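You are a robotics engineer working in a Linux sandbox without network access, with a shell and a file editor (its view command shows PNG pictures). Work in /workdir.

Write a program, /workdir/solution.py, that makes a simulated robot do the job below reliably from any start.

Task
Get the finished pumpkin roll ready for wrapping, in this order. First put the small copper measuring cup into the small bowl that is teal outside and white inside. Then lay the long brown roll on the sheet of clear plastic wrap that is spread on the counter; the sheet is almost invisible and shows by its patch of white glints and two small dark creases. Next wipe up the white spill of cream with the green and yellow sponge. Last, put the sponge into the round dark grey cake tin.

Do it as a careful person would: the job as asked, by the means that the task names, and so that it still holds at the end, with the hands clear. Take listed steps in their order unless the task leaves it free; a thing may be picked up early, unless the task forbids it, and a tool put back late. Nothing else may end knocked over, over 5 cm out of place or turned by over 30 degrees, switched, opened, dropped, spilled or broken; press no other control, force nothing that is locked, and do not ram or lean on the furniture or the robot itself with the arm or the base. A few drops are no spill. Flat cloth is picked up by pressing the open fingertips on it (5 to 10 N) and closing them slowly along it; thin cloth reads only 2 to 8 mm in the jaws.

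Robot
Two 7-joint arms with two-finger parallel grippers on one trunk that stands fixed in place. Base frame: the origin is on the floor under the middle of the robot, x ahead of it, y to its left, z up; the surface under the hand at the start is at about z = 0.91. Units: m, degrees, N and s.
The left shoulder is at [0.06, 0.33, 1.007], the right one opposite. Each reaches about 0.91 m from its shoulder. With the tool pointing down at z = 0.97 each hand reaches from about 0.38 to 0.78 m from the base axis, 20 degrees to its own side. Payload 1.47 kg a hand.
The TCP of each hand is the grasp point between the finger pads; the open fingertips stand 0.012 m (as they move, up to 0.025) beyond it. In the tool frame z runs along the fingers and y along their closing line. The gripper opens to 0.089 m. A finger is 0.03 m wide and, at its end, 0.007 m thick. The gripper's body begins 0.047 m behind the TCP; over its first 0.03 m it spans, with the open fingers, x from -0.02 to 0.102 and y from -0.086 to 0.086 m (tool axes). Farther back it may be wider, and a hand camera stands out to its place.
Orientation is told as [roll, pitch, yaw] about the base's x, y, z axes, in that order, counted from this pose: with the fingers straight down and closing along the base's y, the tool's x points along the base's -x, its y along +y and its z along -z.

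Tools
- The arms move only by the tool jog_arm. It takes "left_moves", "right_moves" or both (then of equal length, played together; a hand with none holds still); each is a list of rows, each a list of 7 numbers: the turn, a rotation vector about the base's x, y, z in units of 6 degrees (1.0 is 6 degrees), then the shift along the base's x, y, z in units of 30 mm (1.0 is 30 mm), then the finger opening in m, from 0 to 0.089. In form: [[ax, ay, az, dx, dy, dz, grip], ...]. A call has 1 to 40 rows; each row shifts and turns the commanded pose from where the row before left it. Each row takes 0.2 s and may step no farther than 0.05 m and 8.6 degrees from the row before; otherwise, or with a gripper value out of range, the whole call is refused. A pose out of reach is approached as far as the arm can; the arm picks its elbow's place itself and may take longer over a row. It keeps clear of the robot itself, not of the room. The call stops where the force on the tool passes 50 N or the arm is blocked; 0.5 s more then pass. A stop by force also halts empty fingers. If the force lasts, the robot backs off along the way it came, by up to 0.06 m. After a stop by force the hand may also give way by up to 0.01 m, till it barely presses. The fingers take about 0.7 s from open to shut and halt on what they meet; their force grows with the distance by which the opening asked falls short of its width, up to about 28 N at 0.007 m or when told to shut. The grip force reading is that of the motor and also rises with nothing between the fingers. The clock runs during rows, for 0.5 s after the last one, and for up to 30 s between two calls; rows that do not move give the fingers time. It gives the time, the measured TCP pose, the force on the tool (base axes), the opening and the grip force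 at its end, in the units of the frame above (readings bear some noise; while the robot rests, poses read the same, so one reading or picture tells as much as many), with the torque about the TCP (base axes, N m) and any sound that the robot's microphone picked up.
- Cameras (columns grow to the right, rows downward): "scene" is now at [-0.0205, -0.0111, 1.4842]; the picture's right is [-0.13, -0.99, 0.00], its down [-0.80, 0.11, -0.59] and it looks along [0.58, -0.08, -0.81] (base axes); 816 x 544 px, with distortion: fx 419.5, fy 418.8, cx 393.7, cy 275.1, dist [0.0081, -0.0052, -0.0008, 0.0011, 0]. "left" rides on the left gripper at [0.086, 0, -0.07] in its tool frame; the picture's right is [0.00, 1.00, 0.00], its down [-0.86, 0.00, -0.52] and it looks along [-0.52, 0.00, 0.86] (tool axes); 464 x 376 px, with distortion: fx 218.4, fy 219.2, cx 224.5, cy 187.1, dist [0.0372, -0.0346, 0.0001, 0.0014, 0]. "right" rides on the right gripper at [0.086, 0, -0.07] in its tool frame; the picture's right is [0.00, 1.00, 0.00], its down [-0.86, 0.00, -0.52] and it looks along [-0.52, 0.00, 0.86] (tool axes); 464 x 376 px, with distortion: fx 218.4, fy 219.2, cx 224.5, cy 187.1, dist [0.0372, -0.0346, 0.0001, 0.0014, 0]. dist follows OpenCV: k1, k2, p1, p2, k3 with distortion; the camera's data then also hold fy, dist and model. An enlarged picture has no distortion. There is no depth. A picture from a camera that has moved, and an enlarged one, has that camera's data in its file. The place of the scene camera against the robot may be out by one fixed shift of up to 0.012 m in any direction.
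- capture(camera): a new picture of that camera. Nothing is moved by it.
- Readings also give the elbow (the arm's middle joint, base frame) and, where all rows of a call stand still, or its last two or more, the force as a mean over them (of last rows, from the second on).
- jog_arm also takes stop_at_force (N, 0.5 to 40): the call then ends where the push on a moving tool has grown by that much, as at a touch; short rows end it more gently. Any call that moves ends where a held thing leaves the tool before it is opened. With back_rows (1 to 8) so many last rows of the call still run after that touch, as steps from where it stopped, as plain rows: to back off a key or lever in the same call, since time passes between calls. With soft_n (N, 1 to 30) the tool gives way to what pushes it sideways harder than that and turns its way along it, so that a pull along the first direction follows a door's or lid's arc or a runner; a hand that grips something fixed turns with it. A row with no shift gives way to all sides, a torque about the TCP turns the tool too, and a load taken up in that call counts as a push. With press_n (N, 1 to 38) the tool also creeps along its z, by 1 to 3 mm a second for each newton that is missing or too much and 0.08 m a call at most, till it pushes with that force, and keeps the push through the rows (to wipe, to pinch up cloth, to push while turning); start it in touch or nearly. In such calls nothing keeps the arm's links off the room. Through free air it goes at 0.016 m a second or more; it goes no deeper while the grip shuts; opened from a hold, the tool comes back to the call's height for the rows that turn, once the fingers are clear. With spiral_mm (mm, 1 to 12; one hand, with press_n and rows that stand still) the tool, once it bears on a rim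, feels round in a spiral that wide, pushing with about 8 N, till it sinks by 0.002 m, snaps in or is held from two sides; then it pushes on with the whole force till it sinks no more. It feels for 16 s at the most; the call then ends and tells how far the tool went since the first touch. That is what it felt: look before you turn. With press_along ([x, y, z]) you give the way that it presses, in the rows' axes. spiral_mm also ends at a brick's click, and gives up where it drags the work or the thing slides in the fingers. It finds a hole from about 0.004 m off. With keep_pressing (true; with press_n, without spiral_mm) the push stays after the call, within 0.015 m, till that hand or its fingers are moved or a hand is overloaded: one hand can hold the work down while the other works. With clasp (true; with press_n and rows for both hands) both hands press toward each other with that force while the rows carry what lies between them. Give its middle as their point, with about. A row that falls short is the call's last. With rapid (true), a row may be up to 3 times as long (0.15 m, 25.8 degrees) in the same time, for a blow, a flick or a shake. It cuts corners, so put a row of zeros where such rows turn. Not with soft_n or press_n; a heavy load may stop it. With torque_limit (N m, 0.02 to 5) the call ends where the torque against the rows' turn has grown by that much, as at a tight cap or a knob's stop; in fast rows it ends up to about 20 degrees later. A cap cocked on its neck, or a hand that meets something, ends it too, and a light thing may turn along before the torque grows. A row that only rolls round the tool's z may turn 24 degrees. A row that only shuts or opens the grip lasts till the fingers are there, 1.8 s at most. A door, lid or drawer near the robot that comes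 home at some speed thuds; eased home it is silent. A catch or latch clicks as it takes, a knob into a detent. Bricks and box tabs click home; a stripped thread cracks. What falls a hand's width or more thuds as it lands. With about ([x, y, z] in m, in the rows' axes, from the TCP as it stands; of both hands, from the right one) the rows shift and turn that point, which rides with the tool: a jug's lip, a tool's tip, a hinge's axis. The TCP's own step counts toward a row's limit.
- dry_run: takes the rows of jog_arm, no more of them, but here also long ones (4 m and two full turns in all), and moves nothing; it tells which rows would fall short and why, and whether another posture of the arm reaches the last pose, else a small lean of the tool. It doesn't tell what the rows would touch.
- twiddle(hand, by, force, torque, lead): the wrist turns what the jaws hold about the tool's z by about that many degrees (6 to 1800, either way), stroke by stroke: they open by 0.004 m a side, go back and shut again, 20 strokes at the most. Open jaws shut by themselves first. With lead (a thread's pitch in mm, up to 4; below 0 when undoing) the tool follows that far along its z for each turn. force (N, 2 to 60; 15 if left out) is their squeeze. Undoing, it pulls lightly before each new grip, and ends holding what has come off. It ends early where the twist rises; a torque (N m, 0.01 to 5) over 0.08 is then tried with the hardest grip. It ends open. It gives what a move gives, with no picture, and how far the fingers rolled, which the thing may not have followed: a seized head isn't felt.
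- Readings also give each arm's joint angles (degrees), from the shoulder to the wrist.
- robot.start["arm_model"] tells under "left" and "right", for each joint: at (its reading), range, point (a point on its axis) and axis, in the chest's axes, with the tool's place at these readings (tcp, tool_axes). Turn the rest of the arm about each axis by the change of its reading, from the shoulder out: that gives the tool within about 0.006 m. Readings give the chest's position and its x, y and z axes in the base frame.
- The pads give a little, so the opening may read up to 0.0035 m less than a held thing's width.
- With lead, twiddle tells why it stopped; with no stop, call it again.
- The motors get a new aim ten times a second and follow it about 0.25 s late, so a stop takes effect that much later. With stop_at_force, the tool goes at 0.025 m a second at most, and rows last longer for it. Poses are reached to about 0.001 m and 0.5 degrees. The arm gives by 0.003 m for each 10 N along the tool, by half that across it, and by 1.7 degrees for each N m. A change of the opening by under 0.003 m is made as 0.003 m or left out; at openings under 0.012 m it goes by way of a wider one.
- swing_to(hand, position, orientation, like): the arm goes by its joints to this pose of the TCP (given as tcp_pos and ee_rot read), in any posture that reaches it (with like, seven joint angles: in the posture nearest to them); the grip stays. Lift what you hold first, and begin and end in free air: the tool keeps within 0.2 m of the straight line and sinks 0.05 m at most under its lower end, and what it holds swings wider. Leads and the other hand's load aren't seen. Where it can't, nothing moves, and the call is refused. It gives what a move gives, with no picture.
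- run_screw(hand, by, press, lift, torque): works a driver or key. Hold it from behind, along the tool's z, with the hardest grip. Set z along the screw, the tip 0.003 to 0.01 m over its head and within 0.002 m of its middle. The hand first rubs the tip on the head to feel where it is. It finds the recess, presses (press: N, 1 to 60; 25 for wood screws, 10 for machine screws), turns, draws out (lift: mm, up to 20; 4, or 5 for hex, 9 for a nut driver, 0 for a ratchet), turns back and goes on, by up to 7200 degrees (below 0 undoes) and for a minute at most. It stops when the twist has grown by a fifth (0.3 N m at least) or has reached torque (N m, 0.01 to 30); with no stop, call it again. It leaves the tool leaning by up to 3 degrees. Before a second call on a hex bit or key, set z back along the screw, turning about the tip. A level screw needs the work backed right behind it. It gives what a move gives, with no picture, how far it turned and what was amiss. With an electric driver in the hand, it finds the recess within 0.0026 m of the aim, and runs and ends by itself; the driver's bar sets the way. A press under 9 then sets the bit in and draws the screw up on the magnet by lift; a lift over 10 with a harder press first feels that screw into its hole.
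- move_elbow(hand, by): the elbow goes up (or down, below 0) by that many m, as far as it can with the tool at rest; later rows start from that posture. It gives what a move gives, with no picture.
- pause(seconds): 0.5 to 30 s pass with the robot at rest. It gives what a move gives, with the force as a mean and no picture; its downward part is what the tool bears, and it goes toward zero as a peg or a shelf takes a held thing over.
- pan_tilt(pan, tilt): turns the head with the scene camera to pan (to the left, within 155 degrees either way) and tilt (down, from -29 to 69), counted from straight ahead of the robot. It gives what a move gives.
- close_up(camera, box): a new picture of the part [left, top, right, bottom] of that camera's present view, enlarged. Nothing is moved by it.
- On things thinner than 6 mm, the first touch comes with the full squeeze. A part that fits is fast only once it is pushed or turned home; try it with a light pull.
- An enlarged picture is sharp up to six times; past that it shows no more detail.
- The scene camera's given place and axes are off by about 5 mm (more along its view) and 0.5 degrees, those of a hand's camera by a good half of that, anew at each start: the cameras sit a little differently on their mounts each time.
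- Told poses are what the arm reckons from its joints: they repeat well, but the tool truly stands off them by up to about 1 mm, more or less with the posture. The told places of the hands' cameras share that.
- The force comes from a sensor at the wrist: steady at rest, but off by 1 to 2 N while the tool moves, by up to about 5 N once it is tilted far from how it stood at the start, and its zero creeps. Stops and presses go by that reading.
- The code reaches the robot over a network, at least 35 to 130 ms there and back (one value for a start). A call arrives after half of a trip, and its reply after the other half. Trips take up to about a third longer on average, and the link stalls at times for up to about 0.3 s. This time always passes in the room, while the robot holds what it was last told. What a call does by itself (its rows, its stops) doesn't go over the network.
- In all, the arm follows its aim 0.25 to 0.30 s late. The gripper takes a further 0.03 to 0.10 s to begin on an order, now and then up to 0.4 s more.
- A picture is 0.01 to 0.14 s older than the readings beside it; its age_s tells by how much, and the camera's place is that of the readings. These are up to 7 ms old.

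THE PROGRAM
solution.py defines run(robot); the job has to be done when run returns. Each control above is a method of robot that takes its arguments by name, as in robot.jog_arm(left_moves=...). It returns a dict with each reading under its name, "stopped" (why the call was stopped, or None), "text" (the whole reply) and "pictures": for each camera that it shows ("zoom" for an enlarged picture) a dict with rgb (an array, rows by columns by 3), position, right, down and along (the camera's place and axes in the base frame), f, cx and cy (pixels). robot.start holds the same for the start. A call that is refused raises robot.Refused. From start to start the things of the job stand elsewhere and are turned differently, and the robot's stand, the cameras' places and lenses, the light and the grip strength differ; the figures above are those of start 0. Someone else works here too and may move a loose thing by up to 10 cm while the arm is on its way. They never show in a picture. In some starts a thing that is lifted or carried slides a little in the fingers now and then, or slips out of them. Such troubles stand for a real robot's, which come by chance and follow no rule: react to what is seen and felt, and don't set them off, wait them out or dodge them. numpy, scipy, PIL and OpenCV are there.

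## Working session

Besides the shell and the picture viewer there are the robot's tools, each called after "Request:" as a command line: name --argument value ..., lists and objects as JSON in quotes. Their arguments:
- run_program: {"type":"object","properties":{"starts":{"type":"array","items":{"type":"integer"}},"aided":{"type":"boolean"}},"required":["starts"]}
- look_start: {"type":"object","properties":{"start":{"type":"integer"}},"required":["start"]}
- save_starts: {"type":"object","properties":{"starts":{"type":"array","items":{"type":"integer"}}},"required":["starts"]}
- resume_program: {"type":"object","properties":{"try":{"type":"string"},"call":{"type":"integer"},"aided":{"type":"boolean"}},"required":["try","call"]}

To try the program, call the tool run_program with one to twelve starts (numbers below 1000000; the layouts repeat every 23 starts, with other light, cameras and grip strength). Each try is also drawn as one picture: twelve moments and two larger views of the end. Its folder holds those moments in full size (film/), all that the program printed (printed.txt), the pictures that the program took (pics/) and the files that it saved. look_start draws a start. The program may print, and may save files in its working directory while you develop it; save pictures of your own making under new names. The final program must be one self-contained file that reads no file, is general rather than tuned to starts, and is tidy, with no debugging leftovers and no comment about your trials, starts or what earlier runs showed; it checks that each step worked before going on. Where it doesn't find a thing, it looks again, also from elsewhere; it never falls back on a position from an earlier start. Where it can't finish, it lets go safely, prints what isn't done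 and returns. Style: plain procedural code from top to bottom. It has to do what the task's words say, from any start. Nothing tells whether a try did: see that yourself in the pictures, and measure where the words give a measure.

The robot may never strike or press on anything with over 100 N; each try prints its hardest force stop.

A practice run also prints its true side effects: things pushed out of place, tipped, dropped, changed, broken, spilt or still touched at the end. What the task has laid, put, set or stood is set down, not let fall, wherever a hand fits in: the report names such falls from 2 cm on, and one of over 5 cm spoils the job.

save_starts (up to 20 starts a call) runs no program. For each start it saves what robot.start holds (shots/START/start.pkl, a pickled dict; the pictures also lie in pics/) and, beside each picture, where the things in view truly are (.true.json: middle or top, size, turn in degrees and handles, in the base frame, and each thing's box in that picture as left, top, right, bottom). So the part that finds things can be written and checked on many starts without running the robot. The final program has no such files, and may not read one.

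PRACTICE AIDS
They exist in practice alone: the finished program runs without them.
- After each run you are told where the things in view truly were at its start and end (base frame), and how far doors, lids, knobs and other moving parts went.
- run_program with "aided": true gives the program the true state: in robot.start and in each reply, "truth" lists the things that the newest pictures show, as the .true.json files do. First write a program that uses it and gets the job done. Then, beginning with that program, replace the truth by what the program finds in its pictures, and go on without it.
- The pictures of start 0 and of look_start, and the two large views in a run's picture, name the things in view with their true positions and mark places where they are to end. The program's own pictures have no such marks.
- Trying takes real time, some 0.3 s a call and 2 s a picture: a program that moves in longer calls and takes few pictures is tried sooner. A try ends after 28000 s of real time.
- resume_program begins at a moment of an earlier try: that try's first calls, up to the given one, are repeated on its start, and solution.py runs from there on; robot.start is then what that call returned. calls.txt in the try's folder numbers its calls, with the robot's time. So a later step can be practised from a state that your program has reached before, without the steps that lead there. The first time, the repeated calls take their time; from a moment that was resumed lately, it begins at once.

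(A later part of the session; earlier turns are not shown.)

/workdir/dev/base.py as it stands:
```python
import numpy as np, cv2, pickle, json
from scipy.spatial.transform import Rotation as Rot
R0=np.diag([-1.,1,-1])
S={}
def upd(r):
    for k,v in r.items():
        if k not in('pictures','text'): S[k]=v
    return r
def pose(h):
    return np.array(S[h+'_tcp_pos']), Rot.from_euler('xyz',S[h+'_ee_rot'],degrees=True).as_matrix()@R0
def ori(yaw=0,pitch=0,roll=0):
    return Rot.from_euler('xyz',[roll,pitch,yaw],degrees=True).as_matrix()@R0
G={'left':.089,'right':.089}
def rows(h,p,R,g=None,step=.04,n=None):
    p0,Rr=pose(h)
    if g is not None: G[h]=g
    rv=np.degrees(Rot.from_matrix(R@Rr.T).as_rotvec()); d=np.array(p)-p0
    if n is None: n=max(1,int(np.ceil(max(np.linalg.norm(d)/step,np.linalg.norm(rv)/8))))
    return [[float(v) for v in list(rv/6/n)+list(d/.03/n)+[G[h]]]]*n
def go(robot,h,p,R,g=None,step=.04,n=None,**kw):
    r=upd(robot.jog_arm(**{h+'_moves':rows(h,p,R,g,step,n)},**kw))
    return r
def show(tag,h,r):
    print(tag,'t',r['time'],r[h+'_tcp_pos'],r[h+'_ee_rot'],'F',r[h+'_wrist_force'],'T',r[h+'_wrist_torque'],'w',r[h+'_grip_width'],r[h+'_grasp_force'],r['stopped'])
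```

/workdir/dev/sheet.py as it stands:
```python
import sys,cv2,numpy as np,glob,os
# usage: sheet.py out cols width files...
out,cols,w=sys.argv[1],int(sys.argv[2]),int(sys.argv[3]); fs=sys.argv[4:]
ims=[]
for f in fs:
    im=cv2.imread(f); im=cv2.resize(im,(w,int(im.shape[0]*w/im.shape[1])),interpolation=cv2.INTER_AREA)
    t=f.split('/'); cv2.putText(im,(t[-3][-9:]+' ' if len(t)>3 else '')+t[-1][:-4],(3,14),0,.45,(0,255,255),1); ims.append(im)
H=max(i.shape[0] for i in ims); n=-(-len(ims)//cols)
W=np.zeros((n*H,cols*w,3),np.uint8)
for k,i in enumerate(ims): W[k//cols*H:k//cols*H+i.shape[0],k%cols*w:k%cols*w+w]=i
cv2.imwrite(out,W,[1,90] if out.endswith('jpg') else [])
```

Request:
run_program --starts '[0]' --aided true

```text
start 0: the program ran to its end; ended at 95 s after 79 calls; force stops 0; side effects: sponge was laid on the spill, not wiped over it; picture: runs/004_start0/film.png
truly, at the start (base frame, m): copper measuring cup middle [0.52, -0.457, 0.925], turned -178.0 degrees; cereal bowl middle [0.68, -0.27, 0.944], turned -90.0 degrees; pumpkin roll middle [0.38, -0.161, 0.946]; plastic wrap sheet middle [0.425, -0.396, 0.91], its own corners [[0.245, -0.245, 0.91], [0.312, -0.495, 0.91], [0.605, -0.545, 0.91], [0.536, -0.327, 0.91]], 96% lying open; sponge middle [0.264, 0.113, 0.926]; cake tin middle [0.444, 0.269, 0.947], turned 86.0 degrees; tap lever middle [0.545, -0.093, 0.967], turned to 0.0 degrees (shut 0.0, open 55.0)
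truly, at the end (base frame, m): copper measuring cup middle [0.679, -0.27, 0.933], turned -179.0 degrees; cereal bowl middle [0.68, -0.27, 0.944], turned -90.0 degrees; pumpkin roll middle [0.38, -0.161, 0.946]; plastic wrap sheet middle [0.425, -0.396, 0.91], its own corners [[0.245, -0.245, 0.91], [0.312, -0.495, 0.91], [0.605, -0.545, 0.91], [0.536, -0.327, 0.91]], 96% lying open; sponge middle [0.264, 0.113, 0.926]; cake tin middle [0.444, 0.269, 0.947], turned 86.0 degrees; tap lever middle [0.545, -0.093, 0.967], turned to 0.0 degrees (shut 0.0, open 55.0)
truly, parts that move: tap lever turns from 0 (shut) to 55 (open) degrees: 0 at the start, 0 to 0 on the way, 0 at the end
, 4.9] F [0.0, -0.6, 2.0] T [0.01, -0.01, -0.01] w 0.0768 2.7 None
[{'name': 'pumpkin roll', 'centre': [0.38, -0.161, 0.945], 'corners': [[0.507, -0.19, 0.947], [0.497, -0.11, 0.933], [0.253, -0.131, 0.953], [0.261, -0.213, 0.945]], 'top_z': 0.991}]
g 0.074 t 68.7 [0.3802, -0.1608, 0.951] [0.3, 0.1, 4.9] F [0.0, -0.5, 2.0] T [0.01, 0.0, 0.0] w 0.0739 3.5 None
[{'name': 'pumpkin roll', 'centre': [0.38, -0.161, 0.945], 'corners': [[0.507, -0.19, 0.947], [0.497, -0.11, 0.933], [0.253, -0.131, 0.953], [0.261, -0.213, 0.945]], 'top_z': 0.991}]
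g 0.071 t 69.9 [0.3803, -0.1606, 0.9509] [-0.2, 0.2, 4.9] F [0.0, -0.2, 2.7] T [0.01, 0.01, -0.01] w 0.072 4.1 None
[{'name': 'pumpkin roll', 'centre': [0.38, -0.161, 0.945], 'corners': [[0.507, -0.19, 0.947], [0.497, -0.11, 0.933], [0.253, -0.131, 0.953], [0.261, -0.213, 0.945]], 'top_z': 0.991}]
z 0.96 t 72.5 [0.3798, -0.161, 0.9584] [-0.3, -0.2, 4.4] F [0.1, -0.1, -2.8] T [0.01, -0.01, 0.0] w 0.0712 2.7 None
[{'name': 'pumpkin roll', 'centre': [0.38, -0.162, 0.946], 'corners': [[0.507, -0.19, 0.947], [0.497, -0.111, 0.933], [0.253, -0.131, 0.952], [0.261, -0.213, 0.954]], 'top_z': 0.993}]
z 0.97 t 75.4 [0.3805, -0.1608, 0.9711] [0.2, 0.2, 4.9] F [-0.2, -0.2, -4.0] T [0.02, -0.04, -0.01] w 0.0709 1.5 None
[{'name': 'pumpkin roll', 'centre': [0.38, -0.161, 0.947], 'corners': [[0.507, -0.19, 0.946], [0.497, -0.11, 0.932], [0.253, -0.131, 0.952], [0.262, -0.213, 0.954]], 'top_z': 0.995}]
z 0.99 t 78.2 [0.3798, -0.1614, 0.9891] [0.2, -0.3, 4.9] F [0.0, -0.1, -0.1] T [0.02, -0.01, 0.0] w 0.0699 0.0 None
[{'name': 'pumpkin roll', 'centre': [0.38, -0.161, 0.946], 'corners': [[0.507, -0.19, 0.947], [0.497, -0.111, 0.933], [0.254, -0.131, 0.952], [0.262, -0.213, 0.945]], 'top_z': 0.992}]
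z 1.02 t 81.8 [0.3797, -0.161, 1.0202] [0.2, -0.3, 4.9] F [0.0, -0.1, -0.1] T [0.02, 0.0, 0.0] w 0.0699 0.0 None
[{'name': 'pumpkin roll', 'centre': [0.38, -0.161, 0.946], 'corners': [[0.507, -0.19, 0.947], [0.497, -0.111, 0.933], [0.254, -0.131, 0.952], [0.262, -0.213, 0.945]], 'top_z': 0.992}]
over t 84.9 [0.4251, -0.3961, 1.0201] [-0.3, 0.1, -9.8] F [0.1, -0.2, 0.0] T [0.04, 0.0, 0.0] w 0.0699 0.1 None
set t 90.8 [0.4254, -0.3958, 0.9451] [0.1, 0.2, -10.2] F [-0.1, -0.3, 0.1] T [0.05, -0.02, -0.01] w 0.0699 0.1 None
open t 92.0 [0.4253, -0.3958, 0.9452] [0.1, -0.3, -10.2] F [-0.2, -0.3, 0.0] T [0.04, -0.03, 0.0] w 0.0887 0.1 None
up t 95.1 [0.4249, -0.3962, 1.2001] [0.2, 0.0, -10.1] F [-0.1, -0.3, -0.1] T [0.04, -0.01, 0.0] w 0.0887 0.1 None
```

```bash
cd /workdir; grep -v "^\[{" runs/004_start0/printed.txt | head -28; grep "^\[{" runs/004_start0/printed.txt | head -1 | cut -c1-200; python3 dev/sheet.py dev/v.jpg 4 400 $(ls runs/004_start0/pics/*.png | sed -n '4p;7,16p;21p')
```

```text
above t 8.1 [0.3497, 0.0691, 0.9449] [-0.1, -0.3, 0.1] F [0.1, -0.2, 0.2] T [0.03, 0.01, 0.01] w 0.0887 0.0 None
touch 0.089 t 11.3 [0.3497, 0.0688, 0.9221] [0.0, -0.3, 0.1] F [0.1, 0.1, 0.6] T [0.0, 0.02, 0.0] w 0.0887 0.0 stopped in row 13 (left hand): the force on the tool changed by as much as was asked; the commanded pose now lies on the row's line, as far along as the tool got
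rest t 12.3 [0.3497, 0.0688, 0.9221] [-0.1, -0.3, 0.1] F [0.2, 0.1, 0.2] T [-0.01, 0.04, 0.01] w 0.0887 0.0 None
above t 16.0 [0.3502, 0.0701, 0.9454] [0.2, 0.0, 0.1] F [-0.3, -0.3, 0.2] T [0.05, -0.04, 0.01] w 0.0749 0.2 None
touch 0.075 t 18.7 [0.3501, 0.0699, 0.9271] [0.2, 0.0, 0.1] F [0.1, -0.3, 0.6] T [0.04, 0.01, 0.0] w 0.0749 0.1 stopped in row 11 (left hand): the force on the tool changed by as much as was asked; the commanded pose now lies on the row's line, as far along as the tool got
rest t 19.8 [0.3501, 0.07, 0.9271] [0.1, 0.0, 0.1] F [0.1, 0.2, -0.2] T [-0.02, 0.02, 0.0] w 0.0749 0.0 None
above t 23.4 [0.3496, 0.0705, 0.9449] [0.0, 0.2, 0.1] F [0.7, -0.5, -0.2] T [0.07, 0.11, 0.0] w 0.06 0.0 None
touch 0.06 t 25.8 [0.3494, 0.0706, 0.9305] [0.0, 0.1, 0.1] F [0.2, 0.1, 0.6] T [0.03, 0.02, 0.01] w 0.06 0.2 stopped in row 9 (left hand): the force on the tool changed by as much as was asked; the commanded pose now lies on the row's line, as far along as the tool got
rest t 26.8 [0.3494, 0.0706, 0.9306] [-0.1, 0.1, 0.1] F [0.2, 0.5, 0.4] T [-0.04, 0.02, 0.01] w 0.06 0.1 None
above t 30.4 [0.3503, 0.0702, 0.9448] [0.1, 0.1, 0.1] F [-0.3, 0.4, -0.3] T [-0.06, -0.05, 0.01] w 0.0448 0.0 None
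touch 0.045 t 32.6 [0.35, 0.0702, 0.9332] [0.1, 0.0, 0.0] F [0.0, -0.1, 0.7] T [0.01, -0.04, 0.0] w 0.0448 0.1 stopped in row 8 (left hand): the force on the tool changed by as much as was asked; the commanded pose now lies on the row's line, as far along as the tool got
rest t 33.7 [0.3499, 0.0701, 0.9332] [0.1, 0.0, 0.1] F [-0.1, 0.2, 0.4] T [-0.01, -0.02, 0.0] w 0.0448 0.1 None
hover t 41.4 [0.5202, -0.4577, 1.0494] [0.1, 0.1, -0.2] F [0.0, -0.5, -0.2] T [0.06, -0.01, 0.0] w 0.08 0.1 None
down t 42.7 [0.5187, -0.456, 0.9403] [0.0, -0.2, 0.3] F [0.1, 0.2, 0.1] T [-0.03, 0.02, 0.0] w 0.08 0.1 None
shut t 44.1 [0.5205, -0.4578, 0.9406] [0.0, 0.0, -0.1] F [0.1, -1.4, 0.3] T [0.01, 0.04, -0.01] w 0.0557 25.0 None
up t 45.5 [0.5201, -0.4563, 1.0802] [0.1, 0.0, -0.1] F [0.2, -0.5, -0.5] T [0.04, 0.03, 0.0] w 0.0553 24.8 None
over t 47.6 [0.6804, -0.2718, 1.0802] [-0.1, 0.0, -0.3] F [0.1, -0.5, -0.4] T [0.04, 0.0, -0.01] w 0.0553 25.4 None
in t 48.8 [0.6796, -0.2685, 0.9706] [0.1, -0.2, 0.4] F [-0.3, 0.1, -0.4] T [-0.02, -0.04, 0.0] w 0.0553 25.2 None
set t 52.1 [0.68, -0.2696, 0.9484] [0.2, -0.1, 0.4] F [0.0, -0.2, 0.4] T [0.02, 0.01, 0.0] w 0.0553 24.6 stopped in row 13 (right hand): the force on the tool changed by as much as was asked; the commanded pose now lies on the row's line, as far along as the tool got
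open t 53.5 [0.6802, -0.2695, 0.9484] [-0.3, 0.5, -0.1] F [0.0, -0.2, 0.1] T [0.03, 0.0, 0.0] w 0.064 0.0 None
up t 55.2 [0.6796, -0.2698, 1.1002] [-0.1, -0.1, -0.1] F [0.0, -0.2, -0.4] T [0.02, 0.0, 0.0] w 0.064 0.0 None
hover t 59.0 [0.3795, -0.1613, 1.0505] [-0.1, 0.3, 4.9] F [0.1, -0.1, 0.2] T [0.02, 0.0, -0.01] w 0.0887 0.0 None
down t 63.7 [0.3799, -0.1609, 0.95] [0.0, -0.2, 4.9] F [0.1, -0.2, 0.1] T [0.03, 0.01, 0.0] w 0.0887 0.0 None
g 0.084 t 64.9 [0.3799, -0.1609, 0.9502] [-0.1, -0.2, 4.9] F [0.1, -0.6, 0.4] T [0.01, 0.02, 0.01] w 0.084 0.5 None
g 0.08 t 66.2 [0.3802, -0.1605, 0.9507] [-0.1, -0.2, 4.4] F [-0.1, -0.4, 1.2] T [-0.02, -0.01, 0.01] w 0.0788 2.2 None
g 0.077 t 67.4 [0.3802, -0.1607, 0.9504] [0.3, 0.1, 4.9] F [0.0, -0.6, 2.0] T [0.01, -0.01, -0.01] w 0.0768 2.7 None
g 0.074 t 68.7 [0.3802, -0.1608, 0.951] [0.3, 0.1, 4.9] F [0.0, -0.5, 2.0] T [0.01, 0.0, 0.0] w 0.0739 3.5 None
g 0.071 t 69.9 [0.3803, -0.1606, 0.9509] [-0.2, 0.2, 4.9] F [0.0, -0.2, 2.7] T [0.01, 0.01, -0.01] w 0.072 4.1 None
[{'name': 'copper measuring cup', 'centre': [0.679, -0.27, 0.934], 'size': [0.074, 0.056, 0.03], 'yaw': -179.0, 'tilt': 4, 'foot_top_z': [0.917, 0.951]}, {'name': 'cereal bowl', 'centre': [0.68, -0.27
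```

View /workdir/dev/v.jpg

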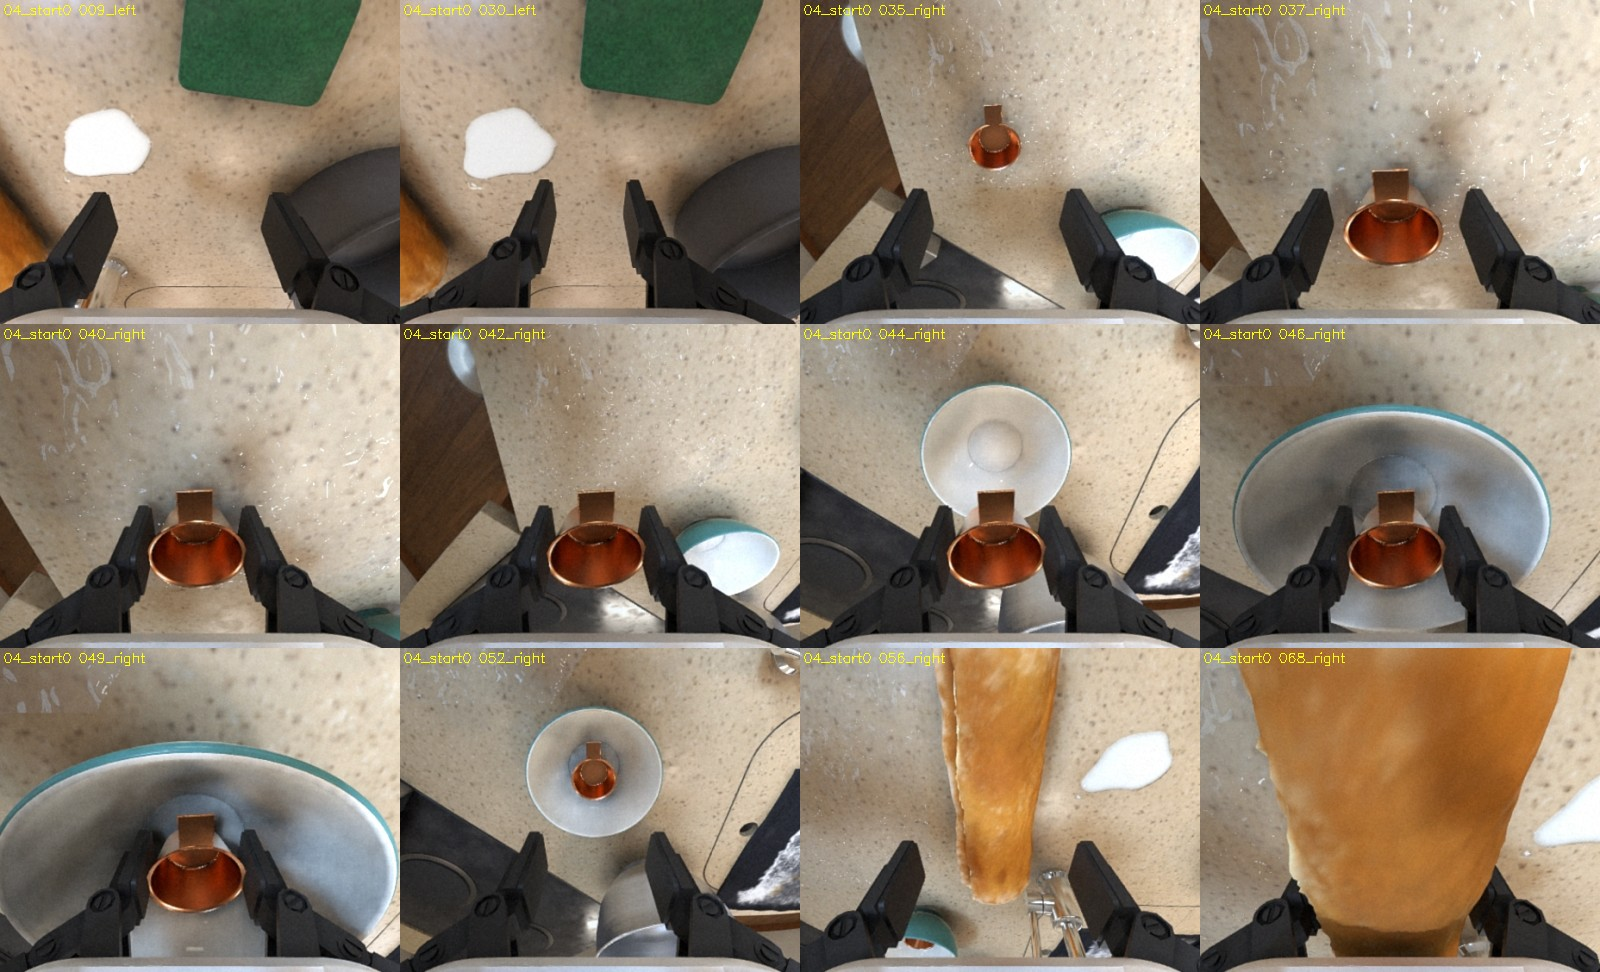

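```bash
cd /workdir; cat dev/base.py > solution.py; cat >> solution.py <<'E'
def tr(robot,n):
    t=[t for t in robot.capture(camera='scene')['truth'] if n in t['name']]
    print('   ',[(x['centre'],x.get('corners'),x.get('top_z')) for x in t])
def run(robot):
    upd(robot.start)
    h='right'
    r=go(robot,'left',[.3,.4,1.25],ori(20))
    r=go(robot,h,[.38,-.2,1.15],ori(0),g=.089)
    c=np.array([.38,-.161,0]); R=ori(4.8)
    r=go(robot,h,c+[0,0,1.01],R)
    r=go(robot,h,c+[0,0,.93],R,step=.004,stop_at_force=2); show('down',h,r); robot.capture(camera=h)
    z0=max(pose(h)[0][2]+.002,.94)
    for g in (.070,.066,.062,.058):
        r=go(robot,h,c+[0,0,z0],R,g=g,n=4); show('g %g'%g,h,r); 
        r=go(robot,h,c+[0,0,z0+.03],R,step=.005); show('up',h,r); r=upd(robot.pause(seconds=3)); show('   ',h,r); tr(robot,'roll')
        r=go(robot,h,c+[0,0,z0],R,step=.005); show('dn',h,r)
        r=go(robot,h,c+[0,0,z0],R,g=.089,n=4); tr(robot,'roll')
    r=go(robot,h,c+[0,0,1.2],R,step=.02); show('up',h,r);robot.capture(camera=h)
    r=go(robot,h,[.3,-.4,1.25],ori(0))
    h='left'
    c=np.array([.264,.113,0]); R=ori(82)
    r=go(robot,h,c+[0,0,1.1],R); robot.capture(camera=h)
    r=go(robot,h,c+[0,0,.944],R,step=.02); show('down',h,r)
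    for g in (.06,.056,.052,.048):
        r=go(robot,h,c+[0,0,.944],R,g=g,n=3); show('g %g'%g,h,r)
    robot.capture(camera=h)
    r=go(robot,h,c+[0,0,1.05],R,step=.02); show('up',h,r); robot.capture(camera=h); tr(robot,'sponge')
    c=np.array([.345,-.02,0]); R=ori(90)
    r=go(robot,h,c+[0,.075,1.0],R); robot.capture(camera=h)
    r=go(robot,h,c+[0,.075,.93],R,step=.003,stop_at_force=3); show('touch',h,r)
    z=pose(h)[0][2]
    for k in range(3):
        r=go(robot,h,c+[0,-.06*(-1)**k,pose(h)[0][2]],R,step=.012,press_n=5); show('wipe',h,r); tr(robot,'sponge')
    r=go(robot,h,pose(h)[0]+[0,0,.15],R); show('up',h,r); robot.capture(camera=h)
    r=go(robot,h,[.444,.269+.02,1.1],R); robot.capture(camera=h);robot.capture(camera='scene')
    r=go(robot,h,[.444,.269+.02,.98],R)
    r=go(robot,h,[.444,.269+.02,.93],R,step=.003,stop_at_force=2); show('set',h,r); robot.capture(camera=h)
    r=go(robot,h,pose(h)[0],R,g=.075,n=3)
    r=go(robot,h,pose(h)[0]+[0,0,.2],R); show('up',h,r); robot.capture(camera=h)
E
```

```text
(no output)
```

Request:
run_program --starts '[0]' --aided true

```text
start 0: the program ran to its end; ended at 99 s after 67 calls; force stops 0; side effects: none; picture: runs/005_start0/film.png
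truly, at the start (base frame, m): copper measuring cup middle [0.52, -0.457, 0.925], turned -178.0 degrees; cereal bowl middle [0.68, -0.27, 0.944], turned -90.0 degrees; pumpkin roll middle [0.38, -0.161, 0.946]; plastic wrap sheet middle [0.425, -0.396, 0.91], its own corners [[0.245, -0.245, 0.91], [0.312, -0.495, 0.91], [0.605, -0.545, 0.91], [0.536, -0.327, 0.91]], 96% lying open; sponge middle [0.264, 0.113, 0.926]; cake tin middle [0.444, 0.269, 0.947], turned 86.0 degrees; tap lever middle [0.545, -0.093, 0.967], turned to 0.0 degrees (shut 0.0, open 55.0)
truly, at the end (base frame, m): copper measuring cup middle [0.52, -0.457, 0.925], turned -178.0 degrees; cereal bowl middle [0.68, -0.27, 0.944], turned -90.0 degrees; pumpkin roll middle [0.383, -0.161, 0.946]; plastic wrap sheet middle [0.425, -0.396, 0.91], its own corners [[0.245, -0.245, 0.91], [0.312, -0.495, 0.91], [0.605, -0.545, 0.91], [0.536, -0.327, 0.91]], 96% lying open; sponge middle [0.445, 0.29, 0.93]; cake tin middle [0.444, 0.269, 0.947], turned 86.0 degrees; left sink cover middle [0.781, 0.393, 0.903], turned -90.0 degrees; tap lever middle [0.545, -0.093, 0.967], turned to 0.0 degrees (shut 0.0, open 55.0)
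truly, parts that move: tap lever turns from 0 (shut) to 55 (open) degrees: 0 at the start, 0 to 0 on the way, 0 at the end
499, -0.111, 0.933], [0.256, -0.132, 0.952], [0.265, -0.213, 0.953]], 0.99)]
up t 58.4 [0.3794, -0.1614, 1.1988] [0.6, -0.1, 5.1] F [0.3, 0.2, -0.1] T [-0.02, 0.04, -0.01] w 0.0883 0.0 None
down t 65.1 [0.2645, 0.1126, 0.945] [-0.2, 0.0, 81.8] F [0.1, 0.0, 0.0] T [0.01, 0.02, 0.01] w 0.0887 0.0 None
g 0.06 t 66.3 [0.2637, 0.1127, 0.9451] [-0.2, 0.0, 82.3] F [0.7, -0.2, 2.1] T [0.06, -0.01, 0.0] w 0.0608 2.3 None
g 0.056 t 68.0 [0.2643, 0.1129, 0.9444] [0.0, 0.1, 82.2] F [0.3, -0.1, 4.5] T [0.03, 0.02, 0.0] w 0.0572 4.2 None
g 0.052 t 69.7 [0.2643, 0.113, 0.9447] [0.1, 0.0, 81.8] F [0.4, -0.4, 4.6] T [0.01, 0.08, 0.01] w 0.0532 5.6 None
g 0.048 t 71.4 [0.2637, 0.1125, 0.9442] [0.1, 0.2, 81.8] F [1.0, 0.2, 6.1] T [0.06, 0.02, 0.0] w 0.0496 7.1 None
up t 73.2 [0.2644, 0.1138, 1.0478] [0.3, -0.3, 82.0] F [0.3, 0.1, -0.1] T [-0.01, 0.04, 0.0] w 0.0488 5.1 None
    [([0.264, 0.114, 1.023], [[0.301, 0.153, 1.011], [0.239, 0.162, 1.011], [0.227, 0.075, 1.011], [0.289, 0.067, 1.011]], 1.041)]
touch t 79.2 [0.3446, 0.0548, 0.9491] [-0.3, -0.1, 90.1] F [0.1, 0.0, 2.0] T [0.03, 0.02, 0.01] w 0.0492 5.4 stopped in row 20 (left hand): the force on the tool changed by as much as was asked; the commanded pose now lies on the row's line, as far along as the tool got
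wipe t 82.2 [0.3455, -0.0792, 0.9462] [0.0, -0.2, 89.9] F [0.3, 2.4, 4.3] T [0.08, 0.07, 0.0] w 0.0496 6.1 None
    [([0.345, -0.077, 0.926], [[0.376, -0.121, 0.939], [0.376, -0.032, 0.914], [0.315, -0.033, 0.914], [0.316, -0.121, 0.928]], 0.942)]
wipe t 84.8 [0.3443, 0.0371, 0.9452] [-0.3, 0.5, 89.6] F [0.4, -3.0, 4.5] T [0.05, 0.04, 0.01] w 0.0496 6.6 None
    [([0.345, 0.036, 0.926], [[0.375, -0.008, 0.914], [0.374, 0.08, 0.938], [0.314, 0.08, 0.938], [0.314, -0.008, 0.914]], 0.942)]
wipe t 87.5 [0.3454, -0.0768, 0.9456] [0.1, -0.3, 90.4] F [0.2, 2.5, 4.7] T [0.08, 0.03, 0.0] w 0.0496 6.6 None
    [([0.345, -0.074, 0.926], [[0.376, -0.118, 0.938], [0.375, -0.029, 0.914], [0.314, -0.031, 0.914], [0.316, -0.119, 0.938]], 0.942)]
up t 89.0 [0.3448, -0.0774, 1.0923] [0.0, 0.0, 89.9] F [0.3, -0.1, -0.3] T [0.02, 0.04, 0.01] w 0.0488 4.9 None
set t 96.0 [0.4446, 0.2895, 0.9541] [0.0, -0.1, 90.4] F [0.3, -0.3, 1.2] T [0.06, 0.06, 0.0] w 0.0492 5.2 stopped in row 11 (left hand): the force on the tool changed by as much as was asked; the commanded pose now lies on the row's line, as far along as the tool got
up t 99.0 [0.4441, 0.2893, 1.154] [-0.4, 0.5, 89.9] F [0.2, -0.4, 0.2] T [0.06, 0.03, 0.01] w 0.0752 0.0 None
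```

```bash
cd /workdir; d=$(ls -d runs/* | tail -1); cut -c1-170 $d/printed.txt; ls $d/pics/*.png | wc -l;  python3 dev/sheet.py dev/v.jpg 4 400 $(ls $d/pics/*.png | sed -n '4,5p;9p;11p;13p;16,17p;19,20p;22,30p')
```

```text
down t 10.0 [0.3799, -0.1606, 0.9415] [0.0, -0.2, 5.0] F [-0.1, 0.0, 1.6] T [-0.01, 0.01, -0.01] w 0.0887 0.1 stopped in row 19 (right hand): the force on the tool change
g 0.07 t 12.0 [0.3801, -0.1616, 0.9441] [0.0, -0.2, 4.5] F [-0.1, -0.1, 1.9] T [0.02, 0.0, 0.01] w 0.0709 5.5 None
up t 13.8 [0.3793, -0.1606, 0.9729] [-0.1, -0.1, 5.0] F [0.0, 0.1, -7.2] T [-0.02, -0.03, 0.0] w 0.0699 1.9 None
    t 17.3 [0.3795, -0.1605, 0.9731] [-0.1, -0.1, 5.0] F [0.0, 0.0, -6.3] T [-0.01, -0.02, 0.0] w 0.0695 1.1 None
    [([0.38, -0.161, 0.954], [[0.505, -0.19, 0.943], [0.5, -0.113, 0.964], [0.253, -0.131, 0.95], [0.262, -0.213, 0.95]], 1.008)]
dn t 19.2 [0.3811, -0.1604, 0.9481] [0.1, 0.3, 5.0] F [-0.3, -0.5, 4.6] T [0.03, 0.01, 0.0] w 0.0709 5.1 None
    [([0.38, -0.161, 0.945], [[0.507, -0.19, 0.946], [0.497, -0.11, 0.933], [0.254, -0.131, 0.951], [0.262, -0.212, 0.953]], 0.99)]
g 0.066 t 22.6 [0.3799, -0.1609, 0.9431] [0.2, -0.2, 4.8] F [-0.1, 0.0, 2.4] T [0.06, 0.01, -0.01] w 0.0673 5.9 None
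up t 24.6 [0.3797, -0.1614, 0.9718] [-0.3, 0.6, 4.8] F [-0.3, -0.2, -7.7] T [0.04, -0.05, -0.01] w 0.0663 2.4 None
    t 28.1 [0.3797, -0.1614, 0.9719] [-0.3, 0.6, 4.8] F [-0.2, 0.0, -6.8] T [0.01, -0.04, -0.01] w 0.0663 2.2 None
    [([0.381, -0.162, 0.956], [[0.505, -0.191, 0.942], [0.501, -0.115, 0.964], [0.255, -0.133, 0.95], [0.263, -0.214, 0.95]], 1.011)]
dn t 30.0 [0.3807, -0.1602, 0.9467] [0.1, -0.1, 4.8] F [-0.2, -0.4, 2.3] T [-0.01, 0.0, -0.01] w 0.0673 4.4 None
    [([0.381, -0.162, 0.945], [[0.508, -0.19, 0.946], [0.497, -0.111, 0.933], [0.255, -0.132, 0.951], [0.263, -0.213, 0.952]], 0.99)]
g 0.062 t 34.0 [0.3802, -0.1606, 0.9434] [0.0, -0.4, 4.8] F [-0.1, -0.1, 2.7] T [0.01, 0.07, 0.0] w 0.064 7.4 None
up t 36.0 [0.38, -0.1623, 0.9726] [0.0, 0.2, 4.9] F [-0.1, -0.1, -8.3] T [0.02, -0.01, 0.0] w 0.0629 3.5 None
    t 39.6 [0.3802, -0.1621, 0.973] [0.0, 0.2, 4.9] F [0.1, 0.0, -7.2] T [0.0, 0.0, 0.0] w 0.0629 4.0 None
    [([0.383, -0.163, 0.957], [[0.507, -0.192, 0.942], [0.503, -0.116, 0.964], [0.257, -0.134, 0.951], [0.265, -0.215, 0.95]], 1.012)]
dn t 41.5 [0.3807, -0.1599, 0.9469] [0.0, 0.1, 4.9] F [-0.1, -0.3, 2.4] T [-0.03, 0.01, 0.0] w 0.0636 5.5 None
    [([0.382, -0.162, 0.945], [[0.509, -0.191, 0.946], [0.499, -0.111, 0.933], [0.256, -0.133, 0.951], [0.265, -0.214, 0.953]], 0.99)]
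g 0.058 t 45.7 [0.3796, -0.1611, 0.9437] [0.3, -0.3, 4.9] F [0.3, 0.4, 2.7] T [-0.01, 0.02, 0.0] w 0.06 6.7 None
up t 47.5 [0.3807, -0.1608, 0.9724] [-0.3, -0.1, 4.9] F [0.2, 0.2, -7.3] T [-0.01, 0.01, 0.0] w 0.0593 5.1 None
    t 51.1 [0.3798, -0.1608, 0.9728] [-0.3, -0.1, 4.9] F [0.1, 0.1, -7.3] T [0.01, -0.01, -0.01] w 0.0593 4.3 None
    [([0.383, -0.162, 0.958], [[0.507, -0.191, 0.942], [0.503, -0.115, 0.964], [0.257, -0.133, 0.952], [0.266, -0.214, 0.95]], 1.013)]
dn t 52.9 [0.3804, -0.1607, 0.9466] [0.0, 0.0, 4.6] F [-0.4, 0.0, 2.4] T [0.01, -0.02, 0.0] w 0.06 6.4 None
    [([0.383, -0.162, 0.945], [[0.509, -0.19, 0.946], [0.499, -0.111, 0.933], [0.256, -0.132, 0.952], [0.265, -0.213, 0.953]], 0.99)]
up t 58.4 [0.3794, -0.1614, 1.1988] [0.6, -0.1, 5.1] F [0.3, 0.2, -0.1] T [-0.02, 0.04, -0.01] w 0.0883 0.0 None
down t 65.1 [0.2645, 0.1126, 0.945] [-0.2, 0.0, 81.8] F [0.1, 0.0, 0.0] T [0.01, 0.02, 0.01] w 0.0887 0.0 None
g 0.06 t 66.3 [0.2637, 0.1127, 0.9451] [-0.2, 0.0, 82.3] F [0.7, -0.2, 2.1] T [0.06, -0.01, 0.0] w 0.0608 2.3 None
g 0.056 t 68.0 [0.2643, 0.1129, 0.9444] [0.0, 0.1, 82.2] F [0.3, -0.1, 4.5] T [0.03, 0.02, 0.0] w 0.0572 4.2 None
g 0.052 t 69.7 [0.2643, 0.113, 0.9447] [0.1, 0.0, 81.8] F [0.4, -0.4, 4.6] T [0.01, 0.08, 0.01] w 0.0532 5.6 None
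g 0.048 t 71.4 [0.2637, 0.1125, 0.9442] [0.1, 0.2, 81.8] F [1.0, 0.2, 6.1] T [0.06, 0.02, 0.0] w 0.0496 7.1 None
up t 73.2 [0.2644, 0.1138, 1.0478] [0.3, -0.3, 82.0] F [0.3, 0.1, -0.1] T [-0.01, 0.04, 0.0] w 0.0488 5.1 None
    [([0.264, 0.114, 1.023], [[0.301, 0.153, 1.011], [0.239, 0.162, 1.011], [0.227, 0.075, 1.011], [0.289, 0.067, 1.011]], 1.041)]
touch t 79.2 [0.3446, 0.0548, 0.9491] [-0.3, -0.1, 90.1] F [0.1, 0.0, 2.0] T [0.03, 0.02, 0.01] w 0.0492 5.4 stopped in row 20 (left hand): the force on the tool changed 
wipe t 82.2 [0.3455, -0.0792, 0.9462] [0.0, -0.2, 89.9] F [0.3, 2.4, 4.3] T [0.08, 0.07, 0.0] w 0.0496 6.1 None
    [([0.345, -0.077, 0.926], [[0.376, -0.121, 0.939], [0.376, -0.032, 0.914], [0.315, -0.033, 0.914], [0.316, -0.121, 0.928]], 0.942)]
wipe t 84.8 [0.3443, 0.0371, 0.9452] [-0.3, 0.5, 89.6] F [0.4, -3.0, 4.5] T [0.05, 0.04, 0.01] w 0.0496 6.6 None
    [([0.345, 0.036, 0.926], [[0.375, -0.008, 0.914], [0.374, 0.08, 0.938], [0.314, 0.08, 0.938], [0.314, -0.008, 0.914]], 0.942)]
wipe t 87.5 [0.3454, -0.0768, 0.9456] [0.1, -0.3, 90.4] F [0.2, 2.5, 4.7] T [0.08, 0.03, 0.0] w 0.0496 6.6 None
    [([0.345, -0.074, 0.926], [[0.376, -0.118, 0.938], [0.375, -0.029, 0.914], [0.314, -0.031, 0.914], [0.316, -0.119, 0.938]], 0.942)]
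up t 89.0 [0.3448, -0.0774, 1.0923] [0.0, 0.0, 89.9] F [0.3, -0.1, -0.3] T [0.02, 0.04, 0.01] w 0.0488 4.9 None
set t 96.0 [0.4446, 0.2895, 0.9541] [0.0, -0.1, 90.4] F [0.3, -0.3, 1.2] T [0.06, 0.06, 0.0] w 0.0492 5.2 stopped in row 11 (left hand): the force on the tool changed by 
up t 99.0 [0.4441, 0.2893, 1.154] [-0.4, 0.5, 89.9] F [0.2, -0.4, 0.2] T [0.06, 0.03, 0.01] w 0.0752 0.0 None
26
```

View /workdir/dev/v.jpg

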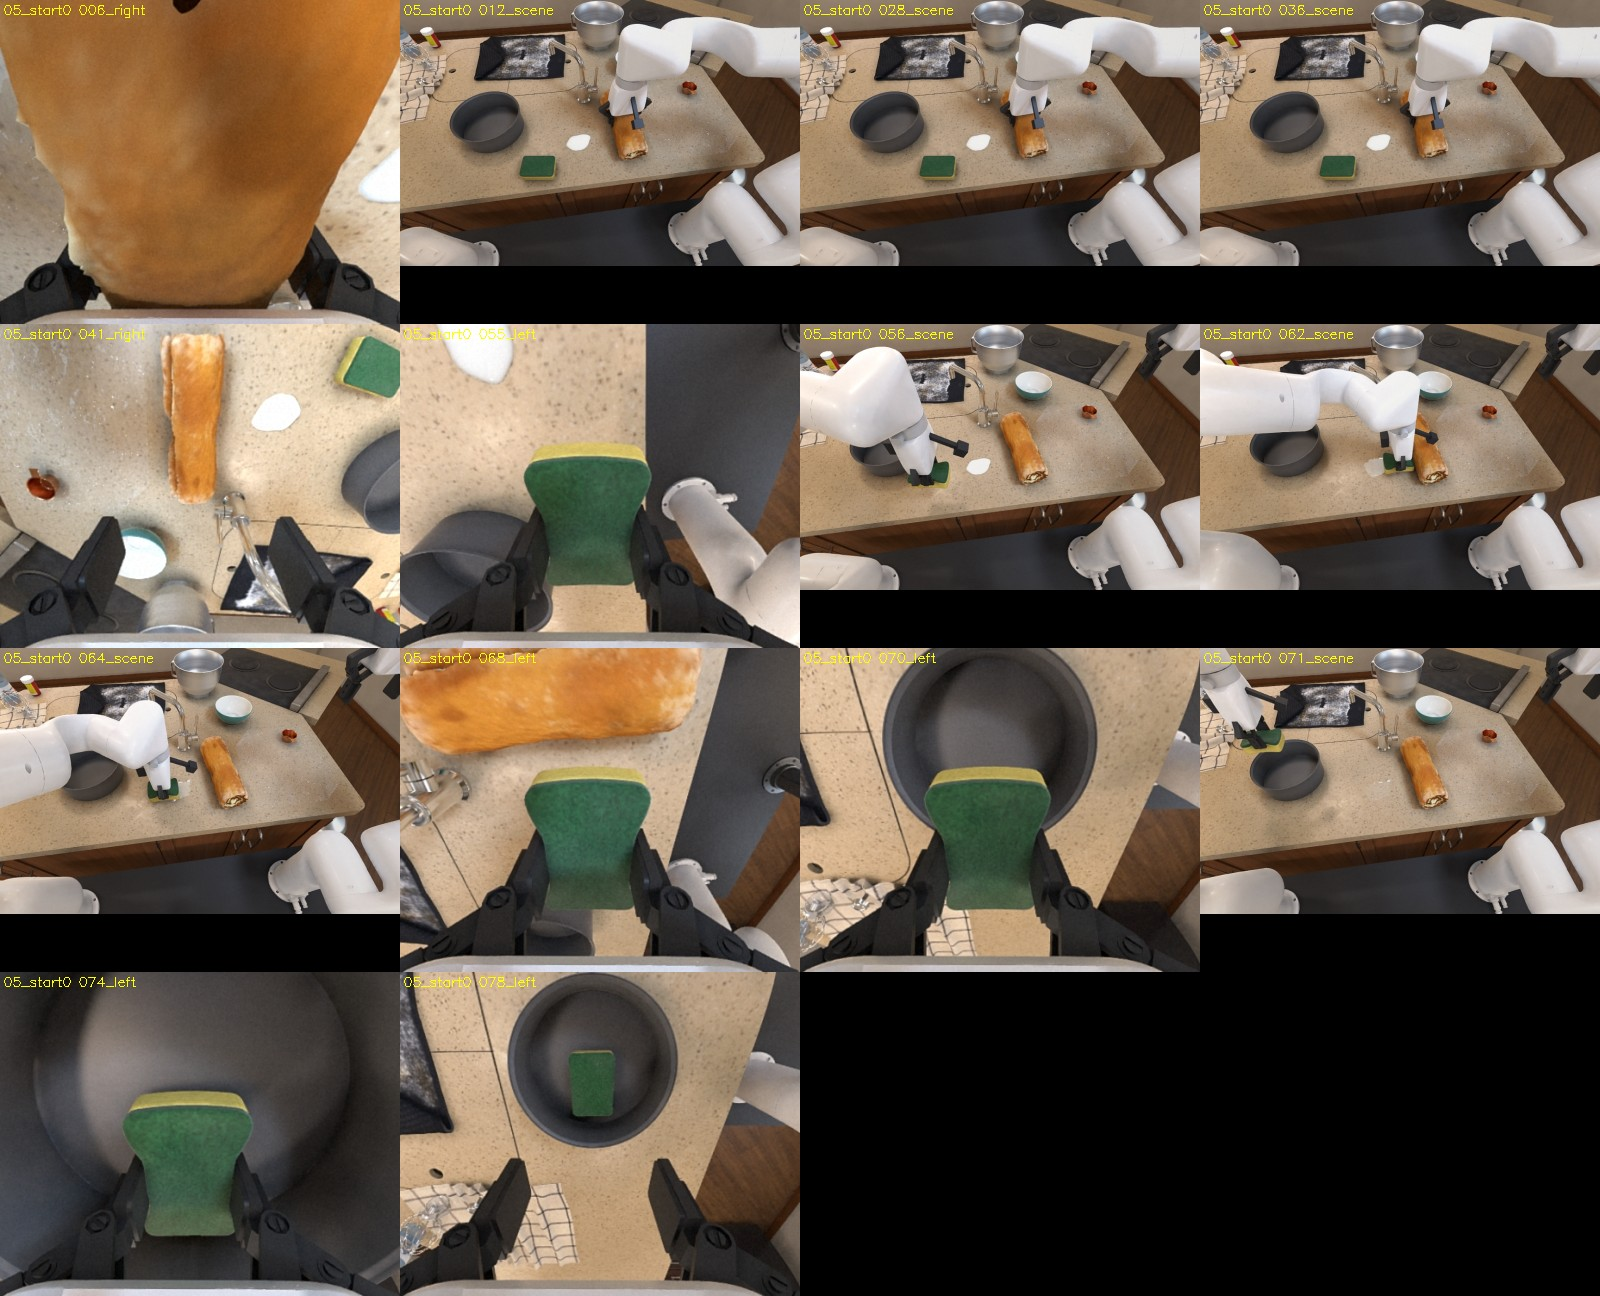

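```bash
cd /workdir; cat dev/base.py > solution.py; cat >> solution.py <<'E'
def tr(robot,n):
    t=[t for t in robot.capture(camera='scene')['truth'] if n in t['name']]
    print('   ',[(x['centre'],[c[2] for c in x.get('corners')],x.get('top_z')) for x in t])
def run(robot):
    upd(robot.start)
    h='right'
    k=int(round(robot.start['head pan, tilt'][0]*10))
    g,pitch={-77:(.068,0),22:(.064,0),-125:(.066,-12),-17:(.060,0)}[k]
    r=go(robot,'left',[.3,.4,1.25],ori(20))
    r=go(robot,h,[.38,-.2,1.15],ori(0),g=.089)
    c=np.array([.38,-.161,0]); R=ori(4.8,-pitch)
    r=go(robot,h,c+[0,0,1.01],R)
    r=go(robot,h,c+[0,0,.943 if pitch==0 else .93],R,step=.004,stop_at_force=2); show('down',h,r); 
    z0=pose(h)[0][2]+.001
    r=go(robot,h,c+[0,0,z0],R,g=g,n=4); show('g %g'%g,h,r); 
    for dz in (.03,.06,.09):
        r=go(robot,h,c+[0,0,z0+dz],R,step=.006); show('up',h,r); tr(robot,'roll')
    for i in range(2):
        r=upd(robot.pause(seconds=4)); show('   ',h,r); tr(robot,'roll')
    robot.close_up(camera='scene',box=[330,130,630,330]); robot.capture(camera=h)
    c=np.array([.425,-.396,0]); R=ori(-5,-pitch)
    r=go(robot,h,c+[0,0,z0+.09],R,step=.015); show('over',h,r); tr(robot,'roll')
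    for dz in (.04,.025,.015,.005):
        r=go(robot,h,c+[0,0,z0+dz],R,step=.006); show('dn',h,r)
    r=go(robot,h,pose(h)[0],R,g=.089,n=4); show('open',h,r)
    r=go(robot,h,c+[-.03,0,1.2],R,step=.02); show('up',h,r);robot.close_up(camera=h,box=[100,30,350,230])
E
```

```text
(no output)
```

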